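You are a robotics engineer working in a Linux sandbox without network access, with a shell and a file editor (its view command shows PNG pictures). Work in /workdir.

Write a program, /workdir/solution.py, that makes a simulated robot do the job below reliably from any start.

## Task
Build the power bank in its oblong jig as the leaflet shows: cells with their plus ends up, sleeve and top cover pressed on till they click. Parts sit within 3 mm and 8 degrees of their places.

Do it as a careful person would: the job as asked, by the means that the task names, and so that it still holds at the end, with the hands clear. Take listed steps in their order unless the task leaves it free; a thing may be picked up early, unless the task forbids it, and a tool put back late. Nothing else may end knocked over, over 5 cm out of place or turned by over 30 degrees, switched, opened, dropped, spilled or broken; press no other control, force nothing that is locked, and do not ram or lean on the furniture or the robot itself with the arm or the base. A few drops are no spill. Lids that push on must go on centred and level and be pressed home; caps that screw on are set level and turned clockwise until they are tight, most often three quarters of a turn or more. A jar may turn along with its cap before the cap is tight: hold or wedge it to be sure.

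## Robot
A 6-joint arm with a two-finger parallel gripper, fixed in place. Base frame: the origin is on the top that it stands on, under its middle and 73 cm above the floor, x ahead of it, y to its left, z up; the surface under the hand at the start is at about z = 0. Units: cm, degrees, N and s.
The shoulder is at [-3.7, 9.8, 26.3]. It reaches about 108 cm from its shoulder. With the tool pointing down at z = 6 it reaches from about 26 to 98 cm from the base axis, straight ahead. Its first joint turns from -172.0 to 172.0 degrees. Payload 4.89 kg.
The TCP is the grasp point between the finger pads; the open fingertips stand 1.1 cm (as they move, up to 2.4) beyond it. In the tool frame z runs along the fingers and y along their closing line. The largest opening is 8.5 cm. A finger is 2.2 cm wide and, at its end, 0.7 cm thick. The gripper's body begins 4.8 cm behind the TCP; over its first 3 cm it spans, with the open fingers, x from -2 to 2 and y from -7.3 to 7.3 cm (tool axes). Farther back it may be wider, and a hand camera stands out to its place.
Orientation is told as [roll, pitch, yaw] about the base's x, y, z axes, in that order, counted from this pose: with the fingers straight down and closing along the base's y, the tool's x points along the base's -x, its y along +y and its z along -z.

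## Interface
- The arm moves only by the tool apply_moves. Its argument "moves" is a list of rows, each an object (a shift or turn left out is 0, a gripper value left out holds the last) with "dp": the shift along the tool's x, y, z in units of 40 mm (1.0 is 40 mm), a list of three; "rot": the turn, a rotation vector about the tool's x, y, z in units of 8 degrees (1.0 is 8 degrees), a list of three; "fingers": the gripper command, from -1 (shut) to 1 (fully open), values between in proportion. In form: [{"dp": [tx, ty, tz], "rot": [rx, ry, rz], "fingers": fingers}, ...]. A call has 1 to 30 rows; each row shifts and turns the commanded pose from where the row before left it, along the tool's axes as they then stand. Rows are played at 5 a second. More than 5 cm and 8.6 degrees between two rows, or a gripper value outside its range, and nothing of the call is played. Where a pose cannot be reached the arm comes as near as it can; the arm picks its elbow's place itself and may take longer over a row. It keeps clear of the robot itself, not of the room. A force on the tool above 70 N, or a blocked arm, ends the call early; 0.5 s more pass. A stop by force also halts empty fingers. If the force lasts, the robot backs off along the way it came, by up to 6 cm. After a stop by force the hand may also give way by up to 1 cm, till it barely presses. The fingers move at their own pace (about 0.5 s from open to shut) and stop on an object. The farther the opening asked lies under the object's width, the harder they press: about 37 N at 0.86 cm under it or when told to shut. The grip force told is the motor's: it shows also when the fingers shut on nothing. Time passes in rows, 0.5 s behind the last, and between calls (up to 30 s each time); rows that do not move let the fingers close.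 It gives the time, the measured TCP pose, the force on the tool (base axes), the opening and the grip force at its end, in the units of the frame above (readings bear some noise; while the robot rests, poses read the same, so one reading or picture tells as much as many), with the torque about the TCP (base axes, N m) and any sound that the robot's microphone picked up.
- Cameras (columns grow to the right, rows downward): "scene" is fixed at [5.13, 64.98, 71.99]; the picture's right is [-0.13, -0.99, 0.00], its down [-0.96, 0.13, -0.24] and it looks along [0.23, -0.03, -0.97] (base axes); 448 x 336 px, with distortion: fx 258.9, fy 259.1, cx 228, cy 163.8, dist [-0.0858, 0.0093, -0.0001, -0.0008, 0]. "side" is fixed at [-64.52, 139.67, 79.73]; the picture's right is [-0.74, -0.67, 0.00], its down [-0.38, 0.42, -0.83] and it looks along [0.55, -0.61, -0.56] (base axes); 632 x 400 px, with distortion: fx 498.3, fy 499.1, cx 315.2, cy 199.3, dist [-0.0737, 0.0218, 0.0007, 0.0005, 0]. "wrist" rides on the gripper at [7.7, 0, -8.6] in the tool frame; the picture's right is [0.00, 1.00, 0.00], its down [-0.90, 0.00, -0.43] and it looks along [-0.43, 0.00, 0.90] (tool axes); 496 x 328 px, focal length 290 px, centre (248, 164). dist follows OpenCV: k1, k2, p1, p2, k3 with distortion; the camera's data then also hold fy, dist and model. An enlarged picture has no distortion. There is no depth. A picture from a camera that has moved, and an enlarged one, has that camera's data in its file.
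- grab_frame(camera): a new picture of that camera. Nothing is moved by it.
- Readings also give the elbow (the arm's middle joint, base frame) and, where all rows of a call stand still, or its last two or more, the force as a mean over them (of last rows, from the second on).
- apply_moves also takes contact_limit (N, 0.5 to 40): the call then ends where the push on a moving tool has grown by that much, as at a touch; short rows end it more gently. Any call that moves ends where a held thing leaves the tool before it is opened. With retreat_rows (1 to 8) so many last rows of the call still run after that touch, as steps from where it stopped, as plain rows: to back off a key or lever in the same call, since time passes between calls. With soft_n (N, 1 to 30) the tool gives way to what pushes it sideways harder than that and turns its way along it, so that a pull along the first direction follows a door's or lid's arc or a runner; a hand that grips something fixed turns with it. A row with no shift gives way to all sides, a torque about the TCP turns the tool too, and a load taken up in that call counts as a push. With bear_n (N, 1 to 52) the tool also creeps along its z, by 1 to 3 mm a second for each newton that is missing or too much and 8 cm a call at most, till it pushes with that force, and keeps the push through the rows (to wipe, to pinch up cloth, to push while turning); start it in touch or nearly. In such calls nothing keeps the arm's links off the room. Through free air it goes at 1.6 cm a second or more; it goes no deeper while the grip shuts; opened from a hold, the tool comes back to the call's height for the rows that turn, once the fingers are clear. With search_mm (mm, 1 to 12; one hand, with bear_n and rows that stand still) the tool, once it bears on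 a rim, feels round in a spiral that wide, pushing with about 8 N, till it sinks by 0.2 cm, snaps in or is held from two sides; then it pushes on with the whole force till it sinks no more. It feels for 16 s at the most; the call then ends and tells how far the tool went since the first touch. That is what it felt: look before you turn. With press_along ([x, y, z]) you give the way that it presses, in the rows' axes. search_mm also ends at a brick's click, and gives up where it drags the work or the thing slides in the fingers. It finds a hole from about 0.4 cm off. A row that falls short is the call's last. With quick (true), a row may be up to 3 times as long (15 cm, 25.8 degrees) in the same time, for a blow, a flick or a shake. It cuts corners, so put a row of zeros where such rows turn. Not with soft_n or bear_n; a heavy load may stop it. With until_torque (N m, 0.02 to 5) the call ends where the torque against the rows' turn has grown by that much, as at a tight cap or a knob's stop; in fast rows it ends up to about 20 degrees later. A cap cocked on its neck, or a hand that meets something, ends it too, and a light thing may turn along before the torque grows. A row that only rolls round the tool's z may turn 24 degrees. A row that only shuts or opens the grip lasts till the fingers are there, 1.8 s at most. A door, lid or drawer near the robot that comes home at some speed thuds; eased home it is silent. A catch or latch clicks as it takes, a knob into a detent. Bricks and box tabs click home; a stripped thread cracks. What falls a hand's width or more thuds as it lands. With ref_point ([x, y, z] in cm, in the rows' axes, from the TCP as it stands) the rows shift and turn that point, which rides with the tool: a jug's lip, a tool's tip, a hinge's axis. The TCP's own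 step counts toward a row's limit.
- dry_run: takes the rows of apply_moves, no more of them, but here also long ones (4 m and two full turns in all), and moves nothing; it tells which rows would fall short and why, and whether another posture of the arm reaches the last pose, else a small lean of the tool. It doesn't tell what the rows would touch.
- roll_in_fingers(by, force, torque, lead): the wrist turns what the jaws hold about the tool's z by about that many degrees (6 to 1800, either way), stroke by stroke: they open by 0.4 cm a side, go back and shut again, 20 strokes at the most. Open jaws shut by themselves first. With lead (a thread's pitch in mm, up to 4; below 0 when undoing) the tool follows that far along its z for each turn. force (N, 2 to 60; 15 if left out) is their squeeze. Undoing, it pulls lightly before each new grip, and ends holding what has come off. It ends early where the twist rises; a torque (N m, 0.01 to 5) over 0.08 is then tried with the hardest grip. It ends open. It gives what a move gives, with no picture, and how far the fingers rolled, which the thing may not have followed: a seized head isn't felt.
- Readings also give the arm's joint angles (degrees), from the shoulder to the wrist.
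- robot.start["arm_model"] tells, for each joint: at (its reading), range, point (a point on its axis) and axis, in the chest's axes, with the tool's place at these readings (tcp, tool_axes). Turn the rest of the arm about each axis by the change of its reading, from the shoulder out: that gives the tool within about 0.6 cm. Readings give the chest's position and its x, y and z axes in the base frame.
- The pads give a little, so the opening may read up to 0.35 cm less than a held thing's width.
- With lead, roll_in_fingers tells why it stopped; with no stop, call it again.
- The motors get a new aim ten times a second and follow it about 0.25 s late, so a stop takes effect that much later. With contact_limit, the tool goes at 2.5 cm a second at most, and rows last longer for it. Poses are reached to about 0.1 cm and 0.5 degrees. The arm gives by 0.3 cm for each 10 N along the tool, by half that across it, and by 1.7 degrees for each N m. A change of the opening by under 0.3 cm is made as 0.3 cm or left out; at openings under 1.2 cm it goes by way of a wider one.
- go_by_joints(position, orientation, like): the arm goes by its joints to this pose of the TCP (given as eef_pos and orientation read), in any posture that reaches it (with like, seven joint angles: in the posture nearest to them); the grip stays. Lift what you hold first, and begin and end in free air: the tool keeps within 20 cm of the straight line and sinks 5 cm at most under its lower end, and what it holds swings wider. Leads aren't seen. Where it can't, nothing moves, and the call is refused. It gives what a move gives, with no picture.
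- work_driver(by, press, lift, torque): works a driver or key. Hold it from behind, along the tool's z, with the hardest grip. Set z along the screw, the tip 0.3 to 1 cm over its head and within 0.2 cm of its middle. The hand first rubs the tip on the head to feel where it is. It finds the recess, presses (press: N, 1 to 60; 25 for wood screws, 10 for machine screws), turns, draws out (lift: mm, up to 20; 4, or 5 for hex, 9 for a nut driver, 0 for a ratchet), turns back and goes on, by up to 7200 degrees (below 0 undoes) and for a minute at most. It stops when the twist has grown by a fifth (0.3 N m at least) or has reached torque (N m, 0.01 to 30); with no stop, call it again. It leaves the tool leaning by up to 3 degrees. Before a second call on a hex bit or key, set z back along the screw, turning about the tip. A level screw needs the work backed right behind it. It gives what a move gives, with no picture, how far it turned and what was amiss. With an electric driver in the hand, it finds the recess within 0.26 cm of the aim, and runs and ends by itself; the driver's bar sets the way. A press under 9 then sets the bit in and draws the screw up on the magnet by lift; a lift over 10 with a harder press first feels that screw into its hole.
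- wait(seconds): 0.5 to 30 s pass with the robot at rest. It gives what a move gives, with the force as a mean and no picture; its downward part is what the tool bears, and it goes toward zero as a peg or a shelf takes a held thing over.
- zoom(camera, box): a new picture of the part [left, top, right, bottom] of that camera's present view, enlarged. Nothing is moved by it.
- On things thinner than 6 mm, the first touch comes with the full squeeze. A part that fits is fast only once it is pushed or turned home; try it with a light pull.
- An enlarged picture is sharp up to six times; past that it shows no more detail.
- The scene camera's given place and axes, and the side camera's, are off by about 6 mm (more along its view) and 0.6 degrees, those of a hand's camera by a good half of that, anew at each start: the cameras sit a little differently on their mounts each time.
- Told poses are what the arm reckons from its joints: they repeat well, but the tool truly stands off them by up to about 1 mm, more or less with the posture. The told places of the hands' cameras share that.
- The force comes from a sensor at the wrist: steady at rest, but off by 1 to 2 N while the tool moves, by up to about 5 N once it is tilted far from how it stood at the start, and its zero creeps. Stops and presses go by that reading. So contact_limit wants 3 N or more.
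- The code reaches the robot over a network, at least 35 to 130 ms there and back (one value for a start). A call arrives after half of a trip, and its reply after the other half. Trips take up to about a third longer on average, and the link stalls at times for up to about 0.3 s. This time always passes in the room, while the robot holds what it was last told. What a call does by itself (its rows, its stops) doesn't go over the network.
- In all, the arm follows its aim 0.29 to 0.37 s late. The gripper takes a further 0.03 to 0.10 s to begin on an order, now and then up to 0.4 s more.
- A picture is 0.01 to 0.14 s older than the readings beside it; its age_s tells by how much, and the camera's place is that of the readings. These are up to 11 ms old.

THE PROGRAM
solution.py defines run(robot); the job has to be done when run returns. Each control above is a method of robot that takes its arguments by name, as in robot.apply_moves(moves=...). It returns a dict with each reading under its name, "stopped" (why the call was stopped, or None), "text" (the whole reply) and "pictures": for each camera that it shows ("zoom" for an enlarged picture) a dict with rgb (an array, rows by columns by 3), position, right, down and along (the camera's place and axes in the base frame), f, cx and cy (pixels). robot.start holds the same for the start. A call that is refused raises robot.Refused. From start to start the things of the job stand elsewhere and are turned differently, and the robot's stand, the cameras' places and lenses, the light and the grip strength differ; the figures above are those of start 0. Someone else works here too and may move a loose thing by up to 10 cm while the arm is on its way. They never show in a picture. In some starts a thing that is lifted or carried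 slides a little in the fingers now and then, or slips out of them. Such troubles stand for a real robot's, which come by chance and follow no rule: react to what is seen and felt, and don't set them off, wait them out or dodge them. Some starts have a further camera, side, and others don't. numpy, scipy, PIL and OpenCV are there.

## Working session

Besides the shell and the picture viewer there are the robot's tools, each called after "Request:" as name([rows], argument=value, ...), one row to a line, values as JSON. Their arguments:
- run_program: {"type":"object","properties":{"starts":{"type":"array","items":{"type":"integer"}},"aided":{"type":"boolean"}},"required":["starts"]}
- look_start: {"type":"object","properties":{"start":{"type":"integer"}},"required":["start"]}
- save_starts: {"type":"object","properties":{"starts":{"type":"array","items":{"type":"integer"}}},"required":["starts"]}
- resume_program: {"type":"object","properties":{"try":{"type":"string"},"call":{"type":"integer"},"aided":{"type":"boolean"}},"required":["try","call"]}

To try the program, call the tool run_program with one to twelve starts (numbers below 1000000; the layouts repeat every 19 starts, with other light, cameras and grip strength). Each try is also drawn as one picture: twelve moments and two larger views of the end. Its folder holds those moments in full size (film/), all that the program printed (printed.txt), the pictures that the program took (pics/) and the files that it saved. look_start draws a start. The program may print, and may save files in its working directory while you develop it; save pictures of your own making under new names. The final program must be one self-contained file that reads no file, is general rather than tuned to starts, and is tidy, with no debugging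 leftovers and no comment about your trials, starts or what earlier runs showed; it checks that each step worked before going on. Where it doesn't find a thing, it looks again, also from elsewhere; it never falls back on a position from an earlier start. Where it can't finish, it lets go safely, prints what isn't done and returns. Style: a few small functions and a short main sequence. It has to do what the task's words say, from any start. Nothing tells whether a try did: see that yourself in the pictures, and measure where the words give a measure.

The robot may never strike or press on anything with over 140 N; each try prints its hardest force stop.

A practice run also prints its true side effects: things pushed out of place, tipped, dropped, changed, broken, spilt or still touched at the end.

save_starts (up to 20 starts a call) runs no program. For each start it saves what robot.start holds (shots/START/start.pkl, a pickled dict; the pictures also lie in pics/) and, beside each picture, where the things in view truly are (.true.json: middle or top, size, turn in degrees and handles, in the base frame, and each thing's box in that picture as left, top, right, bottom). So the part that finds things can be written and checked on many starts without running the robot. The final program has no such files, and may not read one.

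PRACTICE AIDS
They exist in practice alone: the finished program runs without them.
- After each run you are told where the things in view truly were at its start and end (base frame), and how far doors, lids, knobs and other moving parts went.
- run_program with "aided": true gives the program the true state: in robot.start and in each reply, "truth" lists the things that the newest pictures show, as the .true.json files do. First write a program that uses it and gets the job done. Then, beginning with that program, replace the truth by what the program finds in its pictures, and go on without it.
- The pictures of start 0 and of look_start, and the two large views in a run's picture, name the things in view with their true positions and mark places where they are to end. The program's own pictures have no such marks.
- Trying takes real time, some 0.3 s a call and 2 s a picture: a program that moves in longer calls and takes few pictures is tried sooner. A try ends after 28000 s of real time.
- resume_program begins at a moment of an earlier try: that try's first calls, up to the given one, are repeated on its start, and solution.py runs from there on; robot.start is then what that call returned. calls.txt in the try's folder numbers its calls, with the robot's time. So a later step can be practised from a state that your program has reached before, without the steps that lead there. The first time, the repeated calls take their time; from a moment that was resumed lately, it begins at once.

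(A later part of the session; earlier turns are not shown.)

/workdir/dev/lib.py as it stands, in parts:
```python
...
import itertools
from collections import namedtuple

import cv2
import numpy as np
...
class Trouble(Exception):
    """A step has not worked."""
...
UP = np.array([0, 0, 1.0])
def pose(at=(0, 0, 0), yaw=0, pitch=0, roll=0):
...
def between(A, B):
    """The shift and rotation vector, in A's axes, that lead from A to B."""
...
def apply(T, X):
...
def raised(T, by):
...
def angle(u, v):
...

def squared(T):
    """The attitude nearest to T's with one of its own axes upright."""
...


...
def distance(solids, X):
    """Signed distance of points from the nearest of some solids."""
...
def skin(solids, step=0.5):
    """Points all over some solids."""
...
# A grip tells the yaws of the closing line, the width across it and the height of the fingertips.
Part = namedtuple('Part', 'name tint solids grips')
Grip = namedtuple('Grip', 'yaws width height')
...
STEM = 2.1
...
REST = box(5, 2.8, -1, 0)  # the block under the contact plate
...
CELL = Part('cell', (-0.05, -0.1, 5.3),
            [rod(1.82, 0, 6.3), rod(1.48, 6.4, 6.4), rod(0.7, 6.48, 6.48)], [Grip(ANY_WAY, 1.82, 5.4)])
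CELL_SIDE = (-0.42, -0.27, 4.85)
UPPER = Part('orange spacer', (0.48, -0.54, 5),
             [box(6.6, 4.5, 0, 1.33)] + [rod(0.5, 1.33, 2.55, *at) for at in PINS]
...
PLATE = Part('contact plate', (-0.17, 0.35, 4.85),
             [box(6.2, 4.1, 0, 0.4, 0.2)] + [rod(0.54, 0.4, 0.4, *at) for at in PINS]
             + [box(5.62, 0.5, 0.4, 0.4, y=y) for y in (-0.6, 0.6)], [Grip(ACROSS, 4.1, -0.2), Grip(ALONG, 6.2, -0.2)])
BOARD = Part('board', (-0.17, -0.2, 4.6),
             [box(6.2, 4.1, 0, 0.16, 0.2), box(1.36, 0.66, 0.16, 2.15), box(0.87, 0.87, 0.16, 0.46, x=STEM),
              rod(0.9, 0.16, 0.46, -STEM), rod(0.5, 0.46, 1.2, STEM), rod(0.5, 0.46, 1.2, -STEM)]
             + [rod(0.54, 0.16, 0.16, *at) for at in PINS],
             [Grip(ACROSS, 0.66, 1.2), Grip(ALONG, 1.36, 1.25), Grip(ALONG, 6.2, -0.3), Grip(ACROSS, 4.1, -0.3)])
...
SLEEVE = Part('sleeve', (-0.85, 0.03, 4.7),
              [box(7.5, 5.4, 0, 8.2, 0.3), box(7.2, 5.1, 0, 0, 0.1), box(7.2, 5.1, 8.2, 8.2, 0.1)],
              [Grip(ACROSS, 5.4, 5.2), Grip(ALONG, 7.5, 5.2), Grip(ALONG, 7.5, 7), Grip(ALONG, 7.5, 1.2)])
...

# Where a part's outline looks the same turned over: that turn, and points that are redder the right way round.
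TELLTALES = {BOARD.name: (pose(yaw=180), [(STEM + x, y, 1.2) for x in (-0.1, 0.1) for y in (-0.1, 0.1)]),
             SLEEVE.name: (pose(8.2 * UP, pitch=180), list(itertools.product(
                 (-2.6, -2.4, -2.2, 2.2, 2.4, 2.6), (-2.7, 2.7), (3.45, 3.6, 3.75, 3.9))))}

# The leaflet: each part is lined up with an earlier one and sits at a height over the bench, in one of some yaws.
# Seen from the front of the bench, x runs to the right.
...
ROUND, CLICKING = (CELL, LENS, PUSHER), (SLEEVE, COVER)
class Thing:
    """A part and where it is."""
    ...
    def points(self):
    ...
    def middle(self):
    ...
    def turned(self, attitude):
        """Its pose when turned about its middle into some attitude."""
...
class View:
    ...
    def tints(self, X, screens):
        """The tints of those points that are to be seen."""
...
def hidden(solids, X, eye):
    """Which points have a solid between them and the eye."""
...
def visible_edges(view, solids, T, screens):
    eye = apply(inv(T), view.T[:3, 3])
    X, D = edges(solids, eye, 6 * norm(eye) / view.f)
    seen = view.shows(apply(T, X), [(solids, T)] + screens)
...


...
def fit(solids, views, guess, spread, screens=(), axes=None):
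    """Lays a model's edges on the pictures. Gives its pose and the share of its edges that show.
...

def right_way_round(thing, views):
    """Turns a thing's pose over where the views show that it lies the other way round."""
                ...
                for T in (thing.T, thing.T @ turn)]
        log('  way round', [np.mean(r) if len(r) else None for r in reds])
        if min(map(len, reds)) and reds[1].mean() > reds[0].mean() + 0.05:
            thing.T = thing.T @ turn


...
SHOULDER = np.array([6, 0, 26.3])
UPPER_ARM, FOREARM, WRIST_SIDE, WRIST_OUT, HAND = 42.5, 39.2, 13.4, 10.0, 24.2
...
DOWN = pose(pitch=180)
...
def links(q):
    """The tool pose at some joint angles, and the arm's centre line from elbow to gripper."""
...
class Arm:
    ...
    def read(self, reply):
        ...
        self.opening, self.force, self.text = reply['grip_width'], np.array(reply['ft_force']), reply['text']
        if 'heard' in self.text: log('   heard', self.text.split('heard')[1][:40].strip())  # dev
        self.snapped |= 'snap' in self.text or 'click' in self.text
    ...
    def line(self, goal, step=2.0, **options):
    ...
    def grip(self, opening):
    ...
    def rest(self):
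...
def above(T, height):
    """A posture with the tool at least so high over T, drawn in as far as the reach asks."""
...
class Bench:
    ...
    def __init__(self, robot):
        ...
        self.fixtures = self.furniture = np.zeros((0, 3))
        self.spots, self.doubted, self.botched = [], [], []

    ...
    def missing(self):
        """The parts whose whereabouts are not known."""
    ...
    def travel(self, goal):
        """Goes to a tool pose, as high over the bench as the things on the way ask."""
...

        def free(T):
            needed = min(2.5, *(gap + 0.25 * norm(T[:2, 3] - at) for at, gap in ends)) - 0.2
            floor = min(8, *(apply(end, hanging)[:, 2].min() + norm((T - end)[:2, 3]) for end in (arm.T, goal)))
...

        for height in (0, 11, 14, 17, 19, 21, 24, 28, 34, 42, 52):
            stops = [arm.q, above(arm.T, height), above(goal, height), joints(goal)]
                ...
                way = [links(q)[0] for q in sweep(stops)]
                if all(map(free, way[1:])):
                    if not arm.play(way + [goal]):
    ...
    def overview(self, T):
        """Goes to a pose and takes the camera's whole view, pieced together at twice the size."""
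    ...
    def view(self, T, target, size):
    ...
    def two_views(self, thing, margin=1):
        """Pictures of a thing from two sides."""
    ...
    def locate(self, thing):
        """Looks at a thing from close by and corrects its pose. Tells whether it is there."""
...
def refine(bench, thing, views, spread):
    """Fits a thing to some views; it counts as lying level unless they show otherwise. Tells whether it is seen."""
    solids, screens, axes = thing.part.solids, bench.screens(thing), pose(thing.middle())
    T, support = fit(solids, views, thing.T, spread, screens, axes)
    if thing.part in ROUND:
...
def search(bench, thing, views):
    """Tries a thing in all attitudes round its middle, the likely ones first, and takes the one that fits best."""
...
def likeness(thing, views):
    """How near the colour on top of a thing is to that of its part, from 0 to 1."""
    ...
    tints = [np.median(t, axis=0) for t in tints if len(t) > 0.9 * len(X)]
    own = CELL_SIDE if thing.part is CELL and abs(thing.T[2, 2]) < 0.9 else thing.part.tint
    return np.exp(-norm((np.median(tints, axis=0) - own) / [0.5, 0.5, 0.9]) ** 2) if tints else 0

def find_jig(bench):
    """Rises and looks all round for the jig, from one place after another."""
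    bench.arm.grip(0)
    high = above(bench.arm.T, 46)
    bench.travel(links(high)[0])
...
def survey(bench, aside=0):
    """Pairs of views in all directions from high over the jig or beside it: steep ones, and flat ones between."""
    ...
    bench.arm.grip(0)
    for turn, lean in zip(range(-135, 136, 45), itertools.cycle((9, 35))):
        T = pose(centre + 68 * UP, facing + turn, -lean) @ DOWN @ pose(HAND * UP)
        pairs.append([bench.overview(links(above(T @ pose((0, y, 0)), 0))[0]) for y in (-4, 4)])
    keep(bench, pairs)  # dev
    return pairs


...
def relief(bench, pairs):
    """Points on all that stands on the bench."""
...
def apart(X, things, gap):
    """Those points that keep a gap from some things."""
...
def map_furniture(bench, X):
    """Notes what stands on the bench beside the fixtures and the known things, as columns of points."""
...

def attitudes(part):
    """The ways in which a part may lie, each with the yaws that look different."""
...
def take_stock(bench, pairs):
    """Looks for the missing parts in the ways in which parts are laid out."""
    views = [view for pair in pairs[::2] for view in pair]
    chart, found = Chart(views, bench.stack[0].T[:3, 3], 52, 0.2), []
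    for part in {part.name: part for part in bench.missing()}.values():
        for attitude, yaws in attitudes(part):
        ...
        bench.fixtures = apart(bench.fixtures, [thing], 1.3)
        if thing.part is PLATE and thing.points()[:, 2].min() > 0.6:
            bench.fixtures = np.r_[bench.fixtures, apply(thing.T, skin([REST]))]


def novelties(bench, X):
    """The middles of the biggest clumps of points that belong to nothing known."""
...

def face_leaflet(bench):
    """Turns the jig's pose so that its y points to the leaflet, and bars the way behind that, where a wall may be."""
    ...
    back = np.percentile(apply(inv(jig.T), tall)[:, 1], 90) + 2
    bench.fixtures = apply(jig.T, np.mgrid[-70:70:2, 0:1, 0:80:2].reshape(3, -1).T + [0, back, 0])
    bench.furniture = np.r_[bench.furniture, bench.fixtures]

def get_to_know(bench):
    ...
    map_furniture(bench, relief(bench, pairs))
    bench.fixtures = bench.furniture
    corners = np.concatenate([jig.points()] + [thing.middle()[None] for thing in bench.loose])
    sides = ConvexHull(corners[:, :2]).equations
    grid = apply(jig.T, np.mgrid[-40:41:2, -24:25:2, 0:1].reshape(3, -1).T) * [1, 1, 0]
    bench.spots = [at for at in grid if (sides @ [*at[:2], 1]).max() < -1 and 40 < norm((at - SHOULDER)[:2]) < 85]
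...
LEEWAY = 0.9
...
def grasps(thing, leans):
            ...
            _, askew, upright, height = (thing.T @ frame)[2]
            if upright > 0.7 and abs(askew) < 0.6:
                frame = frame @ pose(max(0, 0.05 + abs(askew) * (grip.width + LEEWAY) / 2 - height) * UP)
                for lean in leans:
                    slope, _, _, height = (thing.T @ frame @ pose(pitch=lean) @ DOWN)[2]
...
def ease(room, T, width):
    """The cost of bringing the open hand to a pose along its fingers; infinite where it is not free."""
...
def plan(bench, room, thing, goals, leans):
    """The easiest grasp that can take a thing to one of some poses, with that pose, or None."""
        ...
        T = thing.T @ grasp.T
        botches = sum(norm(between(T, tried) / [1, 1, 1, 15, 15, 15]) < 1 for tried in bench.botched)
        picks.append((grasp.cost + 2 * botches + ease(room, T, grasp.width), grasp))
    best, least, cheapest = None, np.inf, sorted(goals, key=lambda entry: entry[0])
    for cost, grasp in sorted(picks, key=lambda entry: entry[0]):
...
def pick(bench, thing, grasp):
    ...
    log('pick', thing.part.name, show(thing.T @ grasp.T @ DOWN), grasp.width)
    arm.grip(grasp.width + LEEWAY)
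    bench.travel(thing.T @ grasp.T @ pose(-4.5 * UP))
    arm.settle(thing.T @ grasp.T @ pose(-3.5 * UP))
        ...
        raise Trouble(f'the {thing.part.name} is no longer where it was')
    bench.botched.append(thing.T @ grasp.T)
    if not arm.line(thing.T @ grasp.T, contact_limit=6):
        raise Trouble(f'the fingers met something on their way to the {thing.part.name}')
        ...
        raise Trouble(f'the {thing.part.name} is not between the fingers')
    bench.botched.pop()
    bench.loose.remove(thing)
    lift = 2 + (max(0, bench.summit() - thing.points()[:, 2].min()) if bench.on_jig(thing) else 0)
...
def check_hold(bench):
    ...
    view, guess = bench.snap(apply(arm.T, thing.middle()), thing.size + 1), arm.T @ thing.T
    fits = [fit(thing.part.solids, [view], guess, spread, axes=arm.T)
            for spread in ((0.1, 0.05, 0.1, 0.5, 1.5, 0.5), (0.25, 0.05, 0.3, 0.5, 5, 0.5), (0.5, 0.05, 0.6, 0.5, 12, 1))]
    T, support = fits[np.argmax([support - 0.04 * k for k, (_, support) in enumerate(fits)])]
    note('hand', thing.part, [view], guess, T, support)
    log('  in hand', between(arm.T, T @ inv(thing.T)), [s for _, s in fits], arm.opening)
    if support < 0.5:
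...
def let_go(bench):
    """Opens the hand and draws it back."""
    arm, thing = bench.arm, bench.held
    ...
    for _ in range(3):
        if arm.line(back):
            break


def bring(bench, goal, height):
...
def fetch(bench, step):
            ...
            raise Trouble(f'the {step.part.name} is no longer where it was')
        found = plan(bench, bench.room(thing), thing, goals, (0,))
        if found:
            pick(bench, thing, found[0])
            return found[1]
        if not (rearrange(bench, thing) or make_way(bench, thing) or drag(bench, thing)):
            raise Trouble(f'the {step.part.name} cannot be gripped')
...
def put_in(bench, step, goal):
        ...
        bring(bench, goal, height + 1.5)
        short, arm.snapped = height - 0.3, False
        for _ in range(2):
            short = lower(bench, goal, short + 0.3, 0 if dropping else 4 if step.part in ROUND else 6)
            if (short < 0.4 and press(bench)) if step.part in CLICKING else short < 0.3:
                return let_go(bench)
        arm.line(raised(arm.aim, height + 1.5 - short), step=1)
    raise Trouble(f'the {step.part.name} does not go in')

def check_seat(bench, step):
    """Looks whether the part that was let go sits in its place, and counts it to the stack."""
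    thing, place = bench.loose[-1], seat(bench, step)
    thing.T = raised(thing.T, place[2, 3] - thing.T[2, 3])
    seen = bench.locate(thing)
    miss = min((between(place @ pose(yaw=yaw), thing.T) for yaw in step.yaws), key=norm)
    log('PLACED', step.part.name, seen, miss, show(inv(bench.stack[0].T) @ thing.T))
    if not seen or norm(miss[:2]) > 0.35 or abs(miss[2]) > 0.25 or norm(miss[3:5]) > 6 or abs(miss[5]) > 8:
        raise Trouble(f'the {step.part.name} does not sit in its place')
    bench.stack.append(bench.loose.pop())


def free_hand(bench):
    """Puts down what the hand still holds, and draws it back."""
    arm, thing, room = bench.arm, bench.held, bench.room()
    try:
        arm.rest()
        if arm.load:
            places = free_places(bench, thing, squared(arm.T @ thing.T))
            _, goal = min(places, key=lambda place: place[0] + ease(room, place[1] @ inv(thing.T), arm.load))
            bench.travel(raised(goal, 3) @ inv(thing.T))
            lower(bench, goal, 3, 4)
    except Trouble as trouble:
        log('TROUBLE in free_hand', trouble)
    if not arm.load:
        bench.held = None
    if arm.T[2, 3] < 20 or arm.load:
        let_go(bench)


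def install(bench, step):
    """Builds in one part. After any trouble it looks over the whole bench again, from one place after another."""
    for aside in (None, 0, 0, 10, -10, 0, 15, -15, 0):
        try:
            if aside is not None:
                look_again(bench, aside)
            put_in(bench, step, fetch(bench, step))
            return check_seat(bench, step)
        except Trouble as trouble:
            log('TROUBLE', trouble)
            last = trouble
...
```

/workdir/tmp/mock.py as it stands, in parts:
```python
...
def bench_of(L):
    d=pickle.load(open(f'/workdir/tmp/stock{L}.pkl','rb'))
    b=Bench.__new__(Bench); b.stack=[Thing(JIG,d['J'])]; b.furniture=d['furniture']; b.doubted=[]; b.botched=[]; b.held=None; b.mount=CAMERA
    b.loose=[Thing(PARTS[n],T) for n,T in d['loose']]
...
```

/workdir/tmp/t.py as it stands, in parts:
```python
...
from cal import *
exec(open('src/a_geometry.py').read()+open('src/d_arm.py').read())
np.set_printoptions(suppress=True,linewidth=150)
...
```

View /workdir/tmp/a.png

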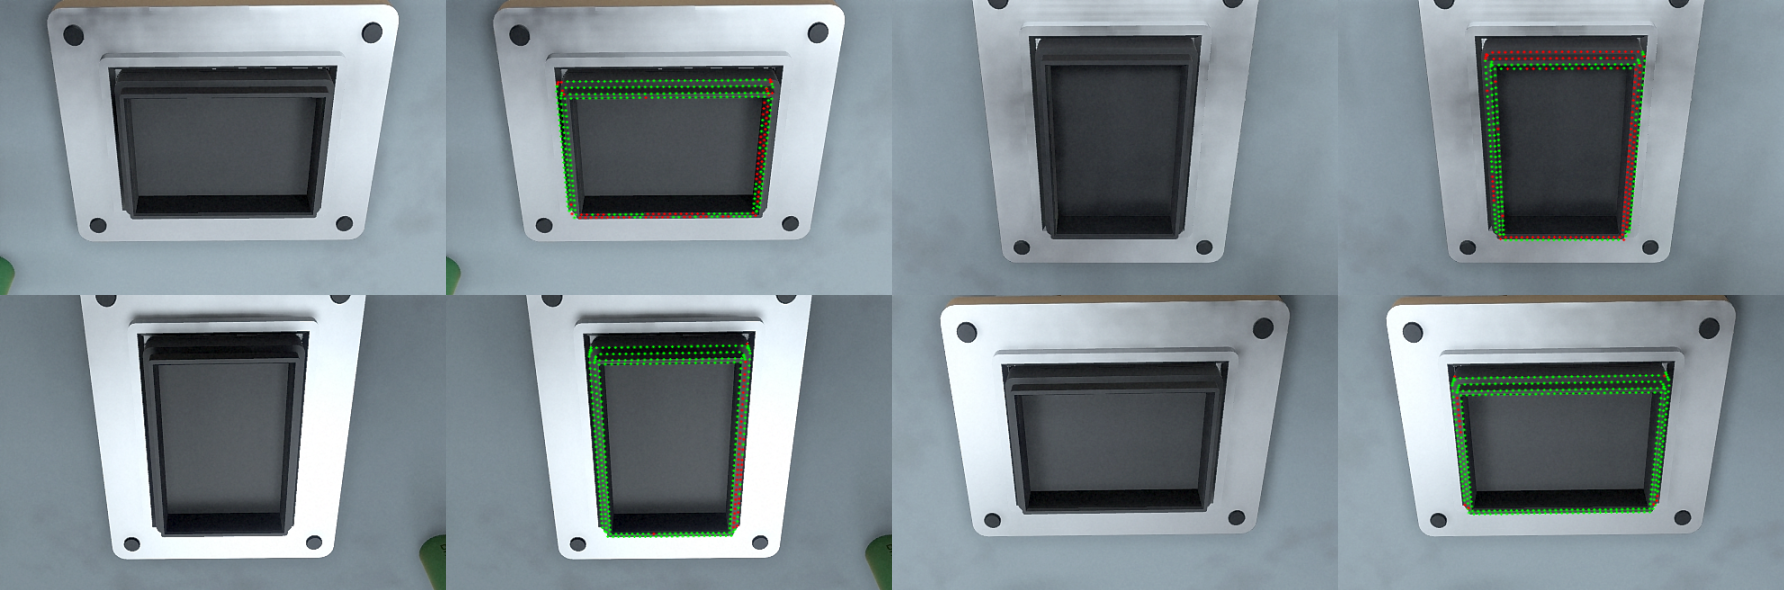

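```bash
cd /workdir && grep -n "search\|stray\|rearrange cell\|fit07[0-6]\|fit069" runs/020_start5/log.txt | cut -c1-170; python3 tools/fits.py 020_start5 70 73 76
```

```text
93:[  439]   search cell 79 [(63, np.float64(0.79), 1), (62, np.float64(0.78), 1), (62, np.float64(0.78), 1), (62, np.float64(0.78), 1), (62, np.float64(0.78), 1), (62, n
94:[  439]   stray cell 0.76 [60.25, 0.72, -0.17, -133.24, -0.65, -0.03]
95:[  463]   search cell 25 [(124, np.float64(1.0), 180), (123, np.float64(1.0), 180), (123, np.float64(0.99), 180), (123, np.float64(0.99), 180), (122, np.float64(0.99),
137:[  621] rearrange cell [55.2, -1.52, 0.91, 0.0, 90.0, -180.0] [51.48, -1.52, 1.8, 0.0, 65.0, 0.0]
141:[  629] fit069 hand cell [55.22, -1.46, 3.33, 20.99, 89.32, -159.25] sup 0.95 d [0.07, -0.03, -0.0, -0.32, 0.54, -0.01]
145:[  635] fit070 refine cell [55.26, -1.44, 0.82, 0.0, 90.0, -179.27] sup 0.8 d [0.13, -0.07, -0.04, 0.61, 0.06, -0.0]
146:[  637] rearrange cell [51.96, -1.52, 0.0, 60.0, 0.0, 0.0] [51.04, -3.12, 5.92, -120.0, 65.0, 0.0]
148:[  641] fit071 pre cell [55.17, -1.44, 0.82, 0.0, 90.0, -179.31] sup 0.63 d [0.0, 0.0, 0.09, -0.03, 0.0, 0.0]
150:[  646] fit072 hand cell [52.01, -1.49, 2.4, 60.41, -0.39, -0.36] sup 0.72 d [-0.05, -0.01, -0.08, 0.15, -0.18, -0.03]
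154:[  656] fit073 refine cell [51.9, -1.58, 0.04, 69.27, 0.0, -0.0] sup 0.74 d [-0.06, 0.02, 0.01, -0.06, -0.01, 9.06]
156:[  670] fit074 pre cell [51.91, -1.59, 0.04, 69.31, 0.0, -0.0] sup 0.74 d [-0.01, -0.01, -0.0, -0.0, 0.0, 0.03]
158:[  674] fit075 hand cell [70.01, 15.6, 10.01, 89.98, 0.25, 0.32] sup 0.71 d [-0.01, -0.05, -0.05, 0.12, 0.15, 0.01]
161:[  686] fit076 refine cell [70.02, 15.59, 1.61, 144.61, 0.0, -0.0] sup 0.66 d [0.01, 0.0, 0.1, -0.37, 0.01, 54.62]
```

View /workdir/tmp/a.png

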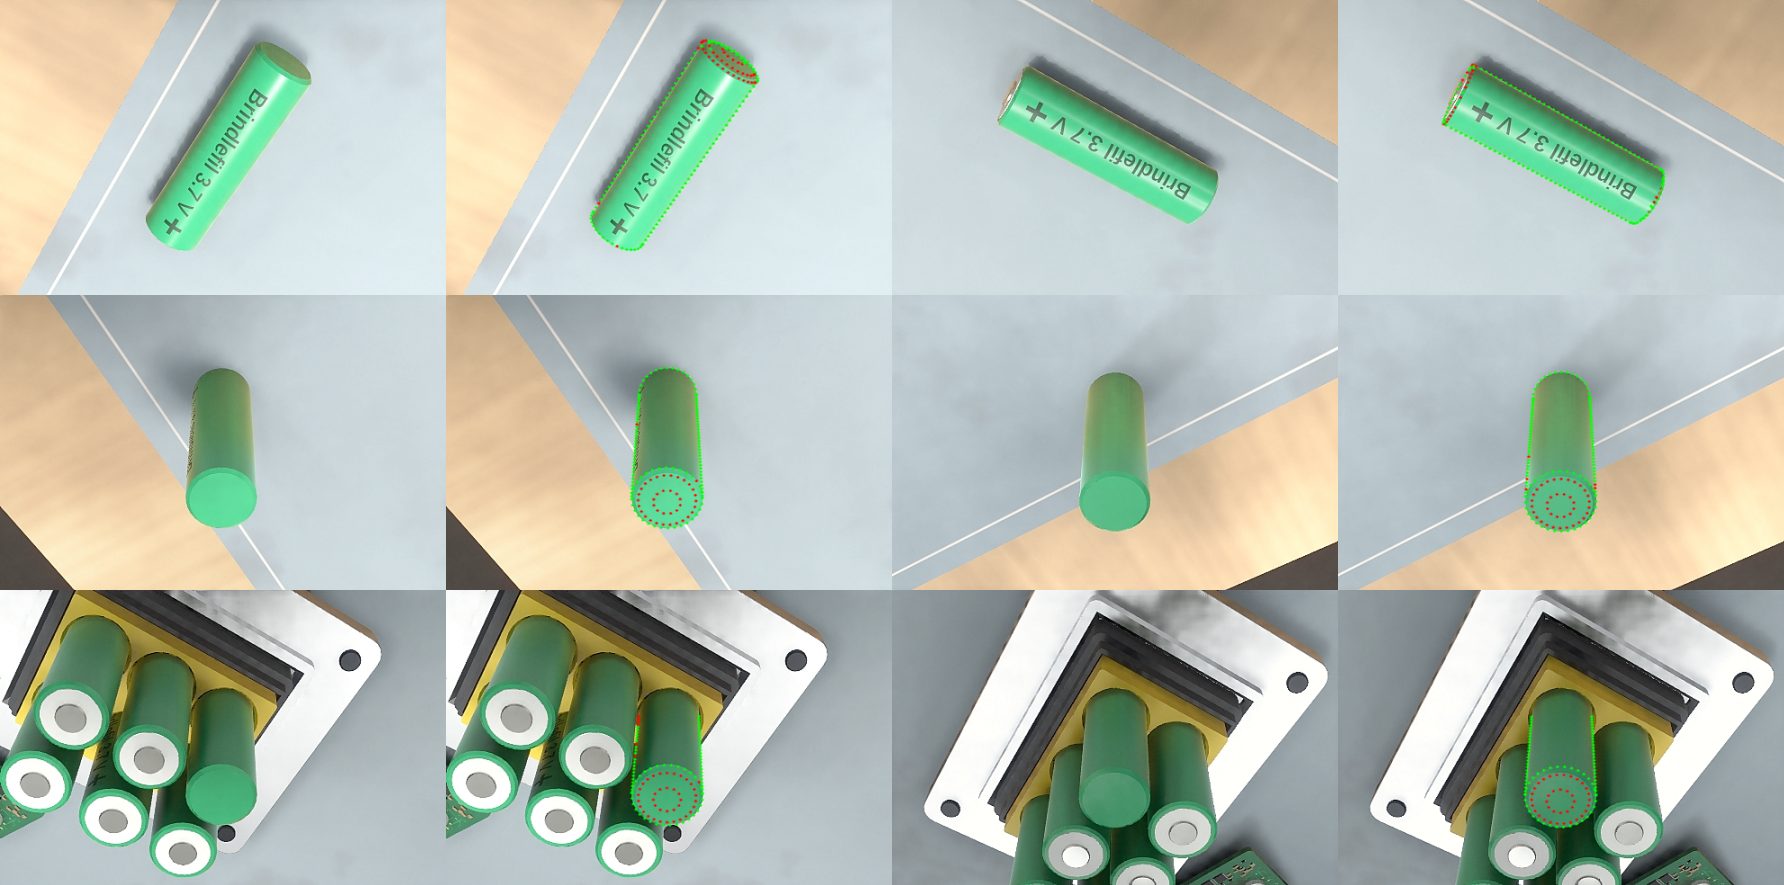

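```bash
cd /workdir; sed -n '95,97p' runs/020_start5/log.txt | sed 's/np.float64//g'| cut -c1-200; sed -n '132,138p' runs/020_start5/log.txt | cut -c1-150; cat > tmp/t23.py <<'E'
import sys,glob,os; sys.path[:0]=['/workdir/tools']
from sv import *
os.chdir('/workdir/tmp')
F=load('020_start5'); f=F[int(sys.argv[1])]; vs=[mkview(v) for v in f['views']]
t=Thing(CELL,f['T']); ims=[]
for T in (f['T'], t.turned(pose())):
    T,s=fit(CELL.solids,vs,T,(.2,.2,.2,3,3,3),[],pose(t.middle()))
    print(s,sum(len(visible_edges(v,CELL.solids,T,[])[0]) for v in vs),show(T))
    for v in vs: ims+=[raw(dict(rgb=v.rgb)),overlay(v,CELL.solids,T)]
mont(ims,'/workdir/tmp/a.png',4,.9)
E
python3 tmp/t23.py $(sed -n '96p' runs/020_start5/log.txt | sed 's/.*fit0*\([0-9]*\) .*/\1/')
```

```text
[  463]   search cell 25 [(124, (1.0), 180), (123, (1.0), 180), (123, (0.99), 180), (123, (0.99), 180), (122, (0.99), 180), (122, (0.99), 180)]
[  463] fit050 refine cell [60.31, 0.79, 6.29, -81.33, 0.0, 180.0] sup 0.99 d [0.0, -0.01, 0.01, -0.25, 0.14, 114.81]
[  469] fit051 refine cell [48.04, 7.53, -0.04, -43.95, 0.0, -0.0] sup 0.97 d [0.08, -0.01, 0.07, 0.0, 0.0, -60.6]
[  583]    stop: stopped in row 26: the force on the tool changed by as much as was asked ["stopped in row 26: the force on the tool changed by as muc
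[  583]   PUT cell [-0.02, -0.08, -0.06, -0.2, -0.15, -0.24] [0.2, 0.2, 0.0] False
[  593] fit066 refine cell [70.02, 13.53, 1.54, 83.95, 0.0, -0.0] sup 0.97 d [0.07, 0.11, 0.03, 0.19, 0.16, -5.82]
[  593] PLACED cell True [0.05, 0.03, 0.03, 0.0, 0.0, -6.06] [2.05, -0.95, 1.6, 83.97, 0.0, -0.0]
[  598] fit067 refine cell [60.31, 0.78, 6.29, -55.45, 0.0, 180.0] sup 0.98 d [0.01, 0.0, -0.0, -0.0, -0.0, -25.89]
[  621] rearrange cell [55.2, -1.52, 0.91, 0.0, 90.0, -180.0] [51.48, -1.52, 1.8, 0.0, 65.0, 0.0]
[  621] pick cell [59.8, 1.51, 2.57, -55.45, -25.0, -0.0] 1.82
0.9919354838709677 250 [ 60.31157584   0.77462747   6.29830005 -89.61431036   0.23892629
 179.97827014]
0.9580152671755725 261 [ 6.03098091e+01  7.99964893e-01 -1.16652146e-02  7.30939902e+00
 -3.37883431e-03  2.09252600e-01]
```

View /workdir/tmp/a.png

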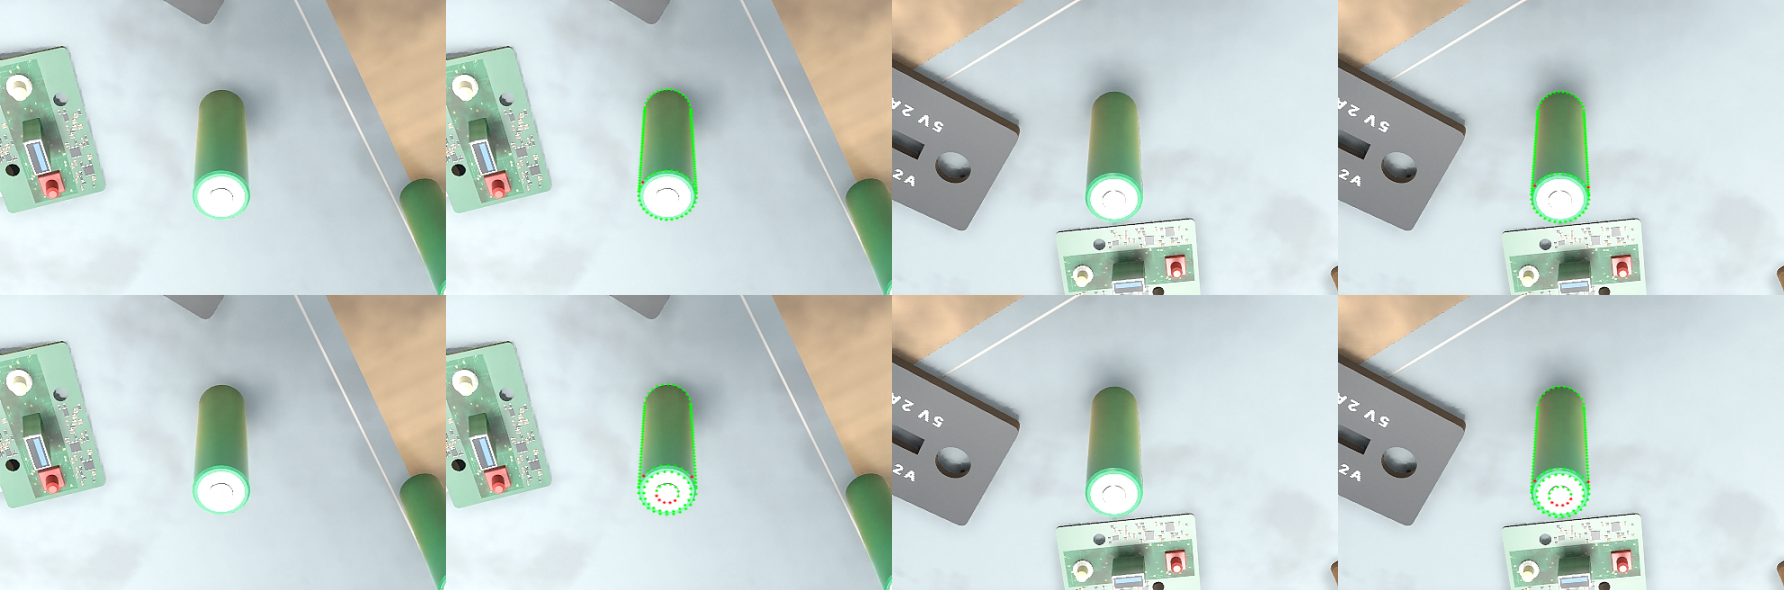

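```bash
cd /workdir && cat > tmp/t24.py <<'E'
import sys,glob,os; sys.path[:0]=['/workdir/tools']
from sv import *
import collections
R=collections.defaultdict(list)
marks=np.array(list(itertools.product((-.35,0,.35),(-.35,0,.35),(6.48,))))
turn=pose(6.48*UP,pitch=180)
def top(thing,views):
    solids, middle = thing.part.solids, thing.middle()
    X = thing.skin[~hidden(solids, thing.skin + 0.05 * thing.T[2, :3], thing.centre + 1000 * thing.T[2, :3])]
    X = apply(thing.T, X[distance(solids, X + 0.05 * thing.T[2, :3]) > 0.03])
    return np.median([np.median(view.tints(middle + (X - middle) * [0.8, 0.8, 1], []),axis=0) for view in views],axis=0)
for d in sorted(glob.glob('/workdir/runs/0[12][890]_*')):
    if not os.path.exists(d+'/fits.pkl'): continue
    run=d.split('/')[-1]
    for f in load(run).values():
        if f['tag']!='refine' or f['support']<.6 or not f['views'] or f['part'] not in('cell','sleeve'): continue
        vs=[mkview(v) for v in f['views']]; t=Thing(PARTS[f['part']],f['T'])
        k=f['part']+(' up' if t.T[2,2]>.9 else ' other')
        if f['part']=='cell':
            reds=[np.concatenate([v.tints(apply(T,marks),[(CELL.solids,T)])[:,0] for v in vs]) for T in (t.T,t.T@turn)]
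            r=[round(float(np.mean(x)),2) if len(x) else None for x in reds]
            if k=='cell other': print(run,f['n'],r,top(t,vs).round(2))
            else: R['red'].append(r[0])
        else: R[k].append(top(t,vs))
print(np.sort([r for r in R['red'] if r is not None]).round(2)[[0,1,2,3,4,50,100,-1]])
for k in ('sleeve up','sleeve other'): print(k,np.percentile(R[k],[0,50,100],axis=0).round(2).tolist())
E
python3 tmp/t24.py 2>&1 | grep -v Warn
```

```text
020_start5 50 [None, -0.0] [-0.11 -0.04  5.57]
020_start5 67 [None, -0.0] [-0.08 -0.04  5.57]
020_start5 70 [-0.25, -0.07] [-0.77 -0.36  5.09]
020_start6 51 [0.14, -0.73] [-0.78 -0.36  4.67]
020_start6 64 [0.16, -0.76] [-0.8  -0.38  4.68]
020_start6 76 [0.14, -0.73] [-0.76 -0.36  4.64]
020_start6 88 [0.15, -0.75] [-0.82 -0.37  4.67]
020_start6 100 [0.14, -0.75] [-0.81 -0.38  4.66]
020_start6 112 [0.15, -0.76] [-0.81 -0.37  4.71]
020_start6 124 [0.16, -0.77] [-0.82 -0.38  4.71]
020_start6 136 [0.15, -0.75] [-0.81 -0.37  4.67]
020_start6 148 [0.14, -0.73] [-0.76 -0.36  4.67]
020_start6 160 [0.15, -0.76] [-0.82 -0.38  4.68]
020_start7 129 [-0.06, -0.24] [-0.93 -0.38  4.83]
020_start7 130 [-0.06, -0.2] [-0.93 -0.38  4.78]
020_start7 133 [-0.13, -0.74] [-0.86 -0.35  4.69]
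[-0.87 -0.81 -0.06 -0.05 -0.05 -0.02  0.    0.1 ]
sleeve up [[-0.65, -0.2, 3.74], [-0.31, -0.09, 4.16], [-0.07, 0.05, 4.47]]
sleeve other [[-1.01, 0.01, 4.44], [-0.91, 0.07, 4.86], [-0.65, 0.11, 5.23]]
```

```bash
cd /workdir && rm -rf tmp/src_v2 && cp -r src tmp/src_v2 && cat tools/ed.py && cat > tmp/e1.py <<'E'
import sys,re; sys.path.insert(0,'/workdir/tools')
from ed import *
sub('a_geometry', ("from collections import namedtuple\n", "from collections import namedtuple\nfrom contextlib import suppress\n"))
s=open('/workdir/src/b_parts.py').read()
s=re.sub(r"= Part\('([a-z ]+)', (\([^)]*\))", r"= Part('\1', [\2]", s)
open('/workdir/src/b_parts.py','w').write(s)
sub('b_parts',
 ("'name tint solids grips'", "'name tints solids grips'"),
 ("[(-0.05, -0.1, 5.3)]", "[(-0.05, -0.1, 5.3), (-0.65, -0.33, 4.8)]"),
 ("CELL_SIDE = (-0.42, -0.27, 4.85)\n", ""),
 ("[(-0.85, 0.03, 4.7)]", "[(-0.85, 0.03, 4.7), (-0.35, -0.09, 4.15)]"))
cut('b_parts', "# Where a part's outline", "# The leaflet:", '''# Where a part's outline looks the same turned over: that turn, points that are redder the right way round,
# and a redness between that of these points and that of their counterparts.
TELLTALES = {
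    CELL.name: (pose(6.48 * UP, pitch=180), itertools.product((-0.35, 0, 0.35), (-0.35, 0, 0.35), [6.48]), -0.3),
    BOARD.name: (pose(yaw=180), itertools.product((STEM - 0.1, STEM + 0.1), (-0.1, 0.1), [1.2]), 0.4),
    SLEEVE.name: (pose(8.2 * UP, pitch=180),
                  itertools.product((-2.6, -2.4, -2.2, 2.2, 2.4, 2.6), (-2.7, 2.7), (3.45, 3.6, 3.75, 3.9)), np.nan)}

''')
sub('b_parts', ("itertools.product((-0.35","lattice((-0.35"),("itertools.product((STEM","lattice((STEM"),("\n                  itertools.product((-2.6"," \n                  lattice((-2.6"),("pitch=180), \n","pitch=180),\n"))
sub('a_geometry', ("def squared(T):", '''def lattice(*values):
    return np.array(list(itertools.product(*values)))


def squared(T):'''))
sub('c_vision',
 ("6 * norm(eye) / view.f)", "6 * norm(eye - solids[0].high / 2 * UP) / view.f)"))
cut('c_vision', "def right_way_round", "        log('  way round'", '''def best_fit(scales, solids, views, guess, spread, screens=(), axes=None):
    """Fits a model with the spread scaled up more and more; a wider fit has to be clearly better."""
    fits = [fit(solids, views, guess, scale * np.array(spread), screens, axes) for scale in scales]
    return fits[np.argmax([support - 0.03 * k for k, (_, support) in enumerate(fits)])]


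def right_way_round(thing, views):
    """Turns a thing's pose over where the views show that it lies the other way round."""
    if thing.part.name in TELLTALES:
        turn, marks, middling = TELLTALES[thing.part.name]
        reds = [np.concatenate([view.tints(apply(T, marks), [(thing.part.solids, T)])[:, 0] for view in views])
                for T in (thing.T, thing.T @ turn)]
        here, there = (red.mean() if len(red) else middling for red in reds)
''')
sub('c_vision', ("log('  way round', [np.mean(r) if len(r) else None for r in reds])", "log('  way round', here, there, 'FLIP' if there > here + 0.05 else '')"),
 ("if min(map(len, reds)) and reds[1].mean() > reds[0].mean() + 0.05:", "if there > here + 0.05:"))
sub('d_arm', ("        if 'heard' in self.text:", "        if reply['stopped'] and 'as was asked' not in reply['stopped']: log('   STOPPED', reply['stopped'][:100], self.force)  # dev\n        if 'heard' in self.text:"))
sub('e_bench',
 ("self.spots, self.doubted, self.botched", "self.spots, self.doubted, self.tried"),
 ("def free(T):\n            needed = min(2.5, ", "def free(T, margin):\n            needed = min(margin, "),
 ("for height in (0, 11, 14, 17, 19, 21, 24, 28, 34, 42, 52):", "for margin, height in itertools.product((2.5, 1.2, 0.5), (0, 11, 14, 17, 19, 21, 24, 28, 34, 42, 52)):"),
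 ("if all(map(free, way[1:])):", "if all(free(T, margin) for T in way[1:]):"),
 ("T, support = fit(solids, views, thing.T, spread, screens, axes)", "T, support = best_fit((0.3, 1), solids, views, thing.T, spread, screens, axes)"))
sub('f_finding',
 ("    own = CELL_SIDE if thing.part is CELL and abs(thing.T[2, 2]) < 0.9 else thing.part.tint\n", ""),
 ("    return np.exp(-norm((np.median(tints, axis=0) - own) / [0.5, 0.5, 0.9]) ** 2) if tints else 0",
  "    if not tints:\n        return 0\n    return np.exp(-norm((np.median(tints, axis=0) - thing.part.tints) / [0.5, 0.5, 0.9], axis=1).min() ** 2)"),
 ("""    for turn, lean in zip(range(-135, 136, 45), itertools.cycle((9, 35))):
        T = pose(centre + 68 * UP, facing + turn, -lean) @ DOWN @ pose(HAND * UP)
        pairs.append([bench.overview(links(above(T @ pose((0, y, 0)), 0))[0]) for y in (-4, 4)])
    keep(bench, pairs)  # dev
    return pairs
""", """    for turn, lean in [(-158, 45), *zip(range(-135, 136, 45), itertools.cycle((9, 35))), (158, 45)]:
        T = pose(centre + 68 * UP, facing + turn, -lean) @ DOWN @ pose(HAND * UP)
        postures = [above(T @ pose((0, y, 0)), 0) for y in (-4, 4)]
        if all(q is not None for q in postures):
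            pairs.append([bench.overview(links(q)[0]) for q in postures])
    keep(bench, pairs)  # dev
    return pairs


def steep(pairs):
    return [view for pair in pairs for view in pair if view.tool[2, 2] < -0.9]
"""),
 ("    views = [view for pair in pairs[::2] for view in pair]\n    chart", "    views = steep(pairs)\n    chart"),
 ("""        if thing.part is PLATE and thing.points()[:, 2].min() > 0.6:
            bench.fixtures = np.r_[bench.fixtures, apply(thing.T, skin([REST]))]
""", ""),
 ("    bench.fixtures = bench.furniture\n", "    bench.fixtures = np.concatenate([bench.furniture] + [apply(t.T, skin([REST])) for t in bench.loose if t.part is PLATE])\n"),
 ("""    \"\"\"Turns the jig's pose so that its y points to the leaflet, and bars the way behind that, where a wall may be.\"\"\"""",
  """    \"\"\"Turns the jig's pose so that its y points to the leaflet, and fences off the back, where walls and signs may be.\"\"\""""),
 ("    bench.fixtures = apply(jig.T, np.mgrid[-70:70:2, 0:1, 0:80:2].reshape(3, -1).T + [0, back, 0])\n",
  "    fence = [lattice([x], [back - np.clip(abs(x) - 30, 0, 13)], range(0, 80, 2)) for x in range(-80, 80, 2)]\n    bench.fixtures = apply(jig.T, np.concatenate(fence))\n"),
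 ("grid = apply(jig.T, np.mgrid[-40:41:2, -24:25:2, 0:1].reshape(3, -1).T)", "grid = apply(jig.T, lattice(range(-40, 41, 2), range(-24, 25, 2), [0]))"))
cut('f_finding', "def novelties", "def face_leaflet", '''def novelties(bench, X, trace):
    """The middles of clumps of points that belong to nothing known; big ones near a trace come first."""
    X = X[(X[:, 2] < 20) & (abs(norm(X[:, :2] - SHOULDER[:2], axis=1) - 68) < 40)]
    X = apart(X, bench.stack + bench.loose, 0.6)
    X = X[cKDTree(bench.fixtures).query(X)[0] > 1 + X[:, 2] / 20]
    labels = fclusterdata(X, 2.5, 'distance') if len(X) > 1 else np.zeros(len(X), int)
    clumps = [X[labels == label] for label in set(labels) if sum(labels == label) > 3]
    clumps.sort(key=lambda clump: (15 + norm((clump.mean(0) - trace)[:2])) ** 2 / len(clump))
    log('  clumps', [(len(c), c.mean(0).round(1).tolist()) for c in clumps[:6]])
    return [clump.mean(0) for clump in clumps[:4]]


def find_stray(bench, middle, views):
    """Looks whether a missing part lies, in any way, round some point."""
    def merit(thing, views):
        return search(bench, thing, views) * likeness(thing, views) ** 0.5

    near = sorted(views, key=lambda view: angle(middle - view.T[:3, 3], view.T[:3, 2] - 0.2 * view.T[:3, 1]))[:4]
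    things = [Thing(part, pose(middle - Thing(part, pose()).centre)) for part in kinds(bench.missing())]
    score, thing = max(((merit(thing, near), thing) for thing in things), key=lambda entry: entry[0])
    log('  stray', thing.part.name, score, show(thing.T))
    if score > 0.4 and all(norm(thing.middle() - t.middle()) > 1.2 for t in bench.loose):
        close = bench.two_views(thing, 3)
        score = merit(thing, close)
        log('  close', score, show(thing.T))
        if score > 0.55 and refine(bench, thing, close, (0.1, 0.1, 0.1, 2, 2, 2)):
            right_way_round(thing, close)
            bench.loose.append(thing)


def look_again(bench, aside):
    """Surveys the bench anew, and finds the parts that are no longer where they were."""
    trace, pairs = bench.arm.T[:3, 3], survey(bench, aside)
    views, X = [view for pair in pairs for view in pair], relief(bench, pairs)
    bench.loose = [thing for thing in bench.loose if refine(bench, thing, steep(pairs), (0.2, 0.2, 0.2, 2, 2, 2))]
    log('missing', [part.name for part in bench.missing()])
    map_furniture(bench, X)
    for middle in novelties(bench, X, trace):
        if bench.missing():
            find_stray(bench, middle, views)
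    take_stock(bench, pairs)
    map_furniture(bench, X)


''')
sub('f_finding', ("{part.name: part for part in bench.missing()}.values()", "kinds(bench.missing())"),
 ("def attitudes(part):", "def kinds(parts):\n    return {part.name: part for part in parts}.values()\n\n\ndef attitudes(part):"))
sub('g_handling',
 ("""            if upright > 0.7 and abs(askew) < 0.6:
                frame = frame @ pose(max(0, 0.05 + abs(askew) * (grip.width + LEEWAY) / 2 - height) * UP)
""", """            rise = max(0, 0.05 + abs(askew) * (grip.width / 2 + 1.2) - height)
            if upright > 0.7 and abs(askew) < 0.6 and rise < 0.4:
                frame = frame @ pose(rise * UP)
"""),
 ("""        botches = sum(norm(between(T, tried) / [1, 1, 1, 15, 15, 15]) < 1 for tried in bench.botched)
        picks.append((grasp.cost + 2 * botches + ease(room, T, grasp.width), grasp))
""", """        tries = sum(norm(between(T, tried) / [1.5, 1.5, 1.5, 20, 20, 20]) < 1 for tried in bench.tried)
        if tries < 3:
            picks.append((grasp.cost + 3 * tries + ease(room, T, grasp.width), grasp))
"""),
 ("    arm.grip(grasp.width + LEEWAY)\n    bench.travel", "    bench.tried.append(thing.T @ grasp.T)\n    arm.grip(grasp.width + LEEWAY)\n    bench.travel"),
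 ("    bench.botched.append(thing.T @ grasp.T)\n", ""), ("    bench.botched.pop()\n", ""),
 ("    arm.grip(0)\n    log('  grip'", "    arm.grip(grasp.width - 0.6 if thing.part is PLATE else 0)\n    log('  grip'"),
 ("""    fits = [fit(thing.part.solids, [view], guess, spread, axes=arm.T)
            for spread in ((0.1, 0.05, 0.1, 0.5, 1.5, 0.5), (0.25, 0.05, 0.3, 0.5, 5, 0.5), (0.5, 0.05, 0.6, 0.5, 12, 1))]
    T, support = fits[np.argmax([support - 0.04 * k for k, (_, support) in enumerate(fits)])]
""", """    scales = [(1, 1, 1, 1, 1, 1), (2.5, 1, 3, 1, 3, 1), (5, 1, 6, 1, 8, 2), (3, 1, 15, 1, 5, 2)]
    T, support = best_fit(scales, thing.part.solids, [view], guess, (0.1, 0.05, 0.1, 0.5, 1.5, 0.5), axes=arm.T)
"""), ("[s for _, s in fits], arm.opening", "support, arm.opening"),
 ("else 65", "else 75"))
sub('c_vision', ("scale * np.array(spread)", "np.multiply(scale, spread)"))
sub('h_main',
 ("""        found = plan(bench, bench.room(thing), thing, goals, (0,))
        if found:
            pick(bench, thing, found[0])
            return found[1]
""", """        for leans in [(0,)] if step.part in CLICKING else [(0,), range(-15, 16, 5)]:
            found = plan(bench, bench.room(thing), thing, goals, leans)
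            if found:
                pick(bench, thing, found[0])
                return found[1]
"""),
 ("""        short, arm.snapped = height - 0.3, False
""", """        short = height - 0.3
"""),
 ("""                return let_go(bench)
""", """                thing = let_go(bench)
                thing.T = raised(thing.T, seat(bench, step)[2, 3] - thing.T[2, 3])
                return
"""))
sub('g_handling', ("""        if arm.line(back):
            break
""", """        if arm.line(back):
            break
    return thing
"""), ('"""Opens the hand and draws it back."""', '"""Opens the hand and draws it back. Gives the thing that it held."""'))
cut('h_main', "def check_seat", "def run", '''def check_seat(bench, step):
    """Looks whether the step's part sits in its place, and if so counts it to the stack."""
    place = seat(bench, step)
    thing = next((t for t in bench.loose if t.part is step.part and norm((t.T - place)[:3, 3]) < 1), None)
    if thing is None:
        return False
    seen = bench.locate(thing)
    miss = min((between(place @ pose(yaw=yaw), thing.T) for yaw in step.yaws), key=norm)
    log('PLACED', step.part.name, seen, miss, show(inv(bench.stack[0].T) @ thing.T))
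    fits = seen and norm(miss[:2]) < 0.35 and abs(miss[2]) < 0.25 and norm(miss[3:5]) < 6 and abs(miss[5]) < 8
    done = bench.arm.snapped if step.part in CLICKING else fits
    if done:
        bench.loose.remove(thing)
        bench.stack.append(thing)
    return done


def free_hand(bench):
    """Puts down what the hand still holds, on a free spot if it can, and draws the hand back."""
    arm, thing, room = bench.arm, bench.held, bench.room()
    with suppress(Trouble):
        arm.rest()
    if arm.load:
        places = free_places(bench, thing, squared(arm.T @ thing.T))
        places.sort(key=lambda place: place[0] + ease(room, place[1] @ inv(thing.T), arm.load))
        for _, goal in places[:1]:
            with suppress(Trouble):
                bench.travel(raised(goal, 4) @ inv(thing.T))
    if arm.load:
        with suppress(Trouble):
            arm.line(raised(arm.aim, -0.5 - apply(arm.T, thing.points())[:, 2].min()), step=0.3, contact_limit=4)
    if not arm.load:
        bench.held = None
    if arm.T[2, 3] < 20 or arm.load:
        let_go(bench)


def install(bench, step):
    """Builds in one part. After any trouble it looks over the whole bench again, from one place after another."""
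    bench.tried, bench.arm.snapped = [], False
    for aside in [None] + [0, 0, 10, -10] * 3:
        try:
            if aside is not None:
                look_again(bench, aside)
            if not check_seat(bench, step):
                put_in(bench, step, fetch(bench, step))
                if not check_seat(bench, step):
                    raise Trouble(f'the {step.part.name} does not sit in its place')
            return
        except (Trouble, bench.robot.Refused) as trouble:
            log('TROUBLE', trouble)
            last = trouble
            free_hand(bench)
    raise last


''')
E
python3 tmp/e1.py && sed -i 's/b.botched=\[\]/b.tried=[]/; s/^def m_let(b): .*/def m_let(b):\n    t=b.held; b.loose.append(t); b.held=None; return t/' tmp/mock.py && python3 tools/build.py lib && python3 -m pyflakes dev/lib.py; sed -n 8,70p src/b_parts.py | cut -c1-130 | grep -n "Part(\|TELL\|lattice"
```

```text
def sub(p,*pairs):
    p='/workdir/src/'+p; s=open(p).read()
    for a,b in pairs:
        assert s.count(a)==1,(p,a,s.count(a))
        s=s.replace(a,b)
    open(p,'w').write(s)
def cut(p,a,b,new):
    p='/workdir/src/'+p; s=open(p).read(); i=s.index(a); j=s.index(b,i) if b else len(s)
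    open(p,'w').write(s[:i]+new+s[j:])
6:JIG = Part('jig', (0, 0, 5.3), [box(12, 9.6, 0, 1, 0.6), box(8.6, 6.5, 1, 1.5, 0.3), box(7.95, 5.85, 1.5, 1.5)]
9:CAP = Part('bottom cap', (0, 0, 4.3),
12:LOWER = Part('yellow spacer', (0.2, -1, 4.6),
15:CELL = Part('cell', (-0.05, -0.1, 5.3),
18:UPPER = Part('orange spacer', (0.48, -0.54, 5),
21:PLATE = Part('contact plate', (-0.17, 0.35, 4.85),
24:BOARD = Part('board', (-0.17, -0.2, 4.6),
29:LENS = Part('lens', (0, 0, 5.45), [rod(1.3, 0, 1.55), rod(0.78, 1.8, 1.8)], [Grip(ANY_WAY, 1.3, 0.7)])
30:PUSHER = Part('push cap', (0.72, -0.08, 4.8), [rod(1.3, 0, 1.85), rod(1.06, 1.97, 1.97)], [Grip(ANY_WAY, 1.3, 0.8)])
31:SLEEVE = Part('sleeve', (-0.85, 0.03, 4.7),
34:COVER = Part('top cover', (0, 0, 4.45),
39:TELLTALES = {BOARD.name: (pose(yaw=180), [(STEM + x, y, 1.2) for x in (-0.1, 0.1) for y in (-0.1, 0.1)]),Traceback (most recent call last):
  File "/workdir/tmp/e1.py", line 3, in <module>
    sub('a_geometry', ("from collections import namedtuple\n", "from collections import namedtuple\nfrom contextlib import suppress\n"))
    ~~~^^^^^^^^^^^^^^^^^^^^^^^^^^^^^^^^^^^^^^^^^^^^^^^^^^^^^^^^^^^^^^^^^^^^^^^^^^^^^^^^^^^^^^^^^^^^^^^^^^^^^^^^^^^^^^^^^^^^^^^^^^^^^^^^^
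  File "/workdir/tools/ed.py", line 2, in sub
    p='/workdir/src/'+p; s=open(p).read()
                           ~~~~^^^
FileNotFoundError: [Errno 2] No such file or directory: '/workdir/src/a_geometry'
```

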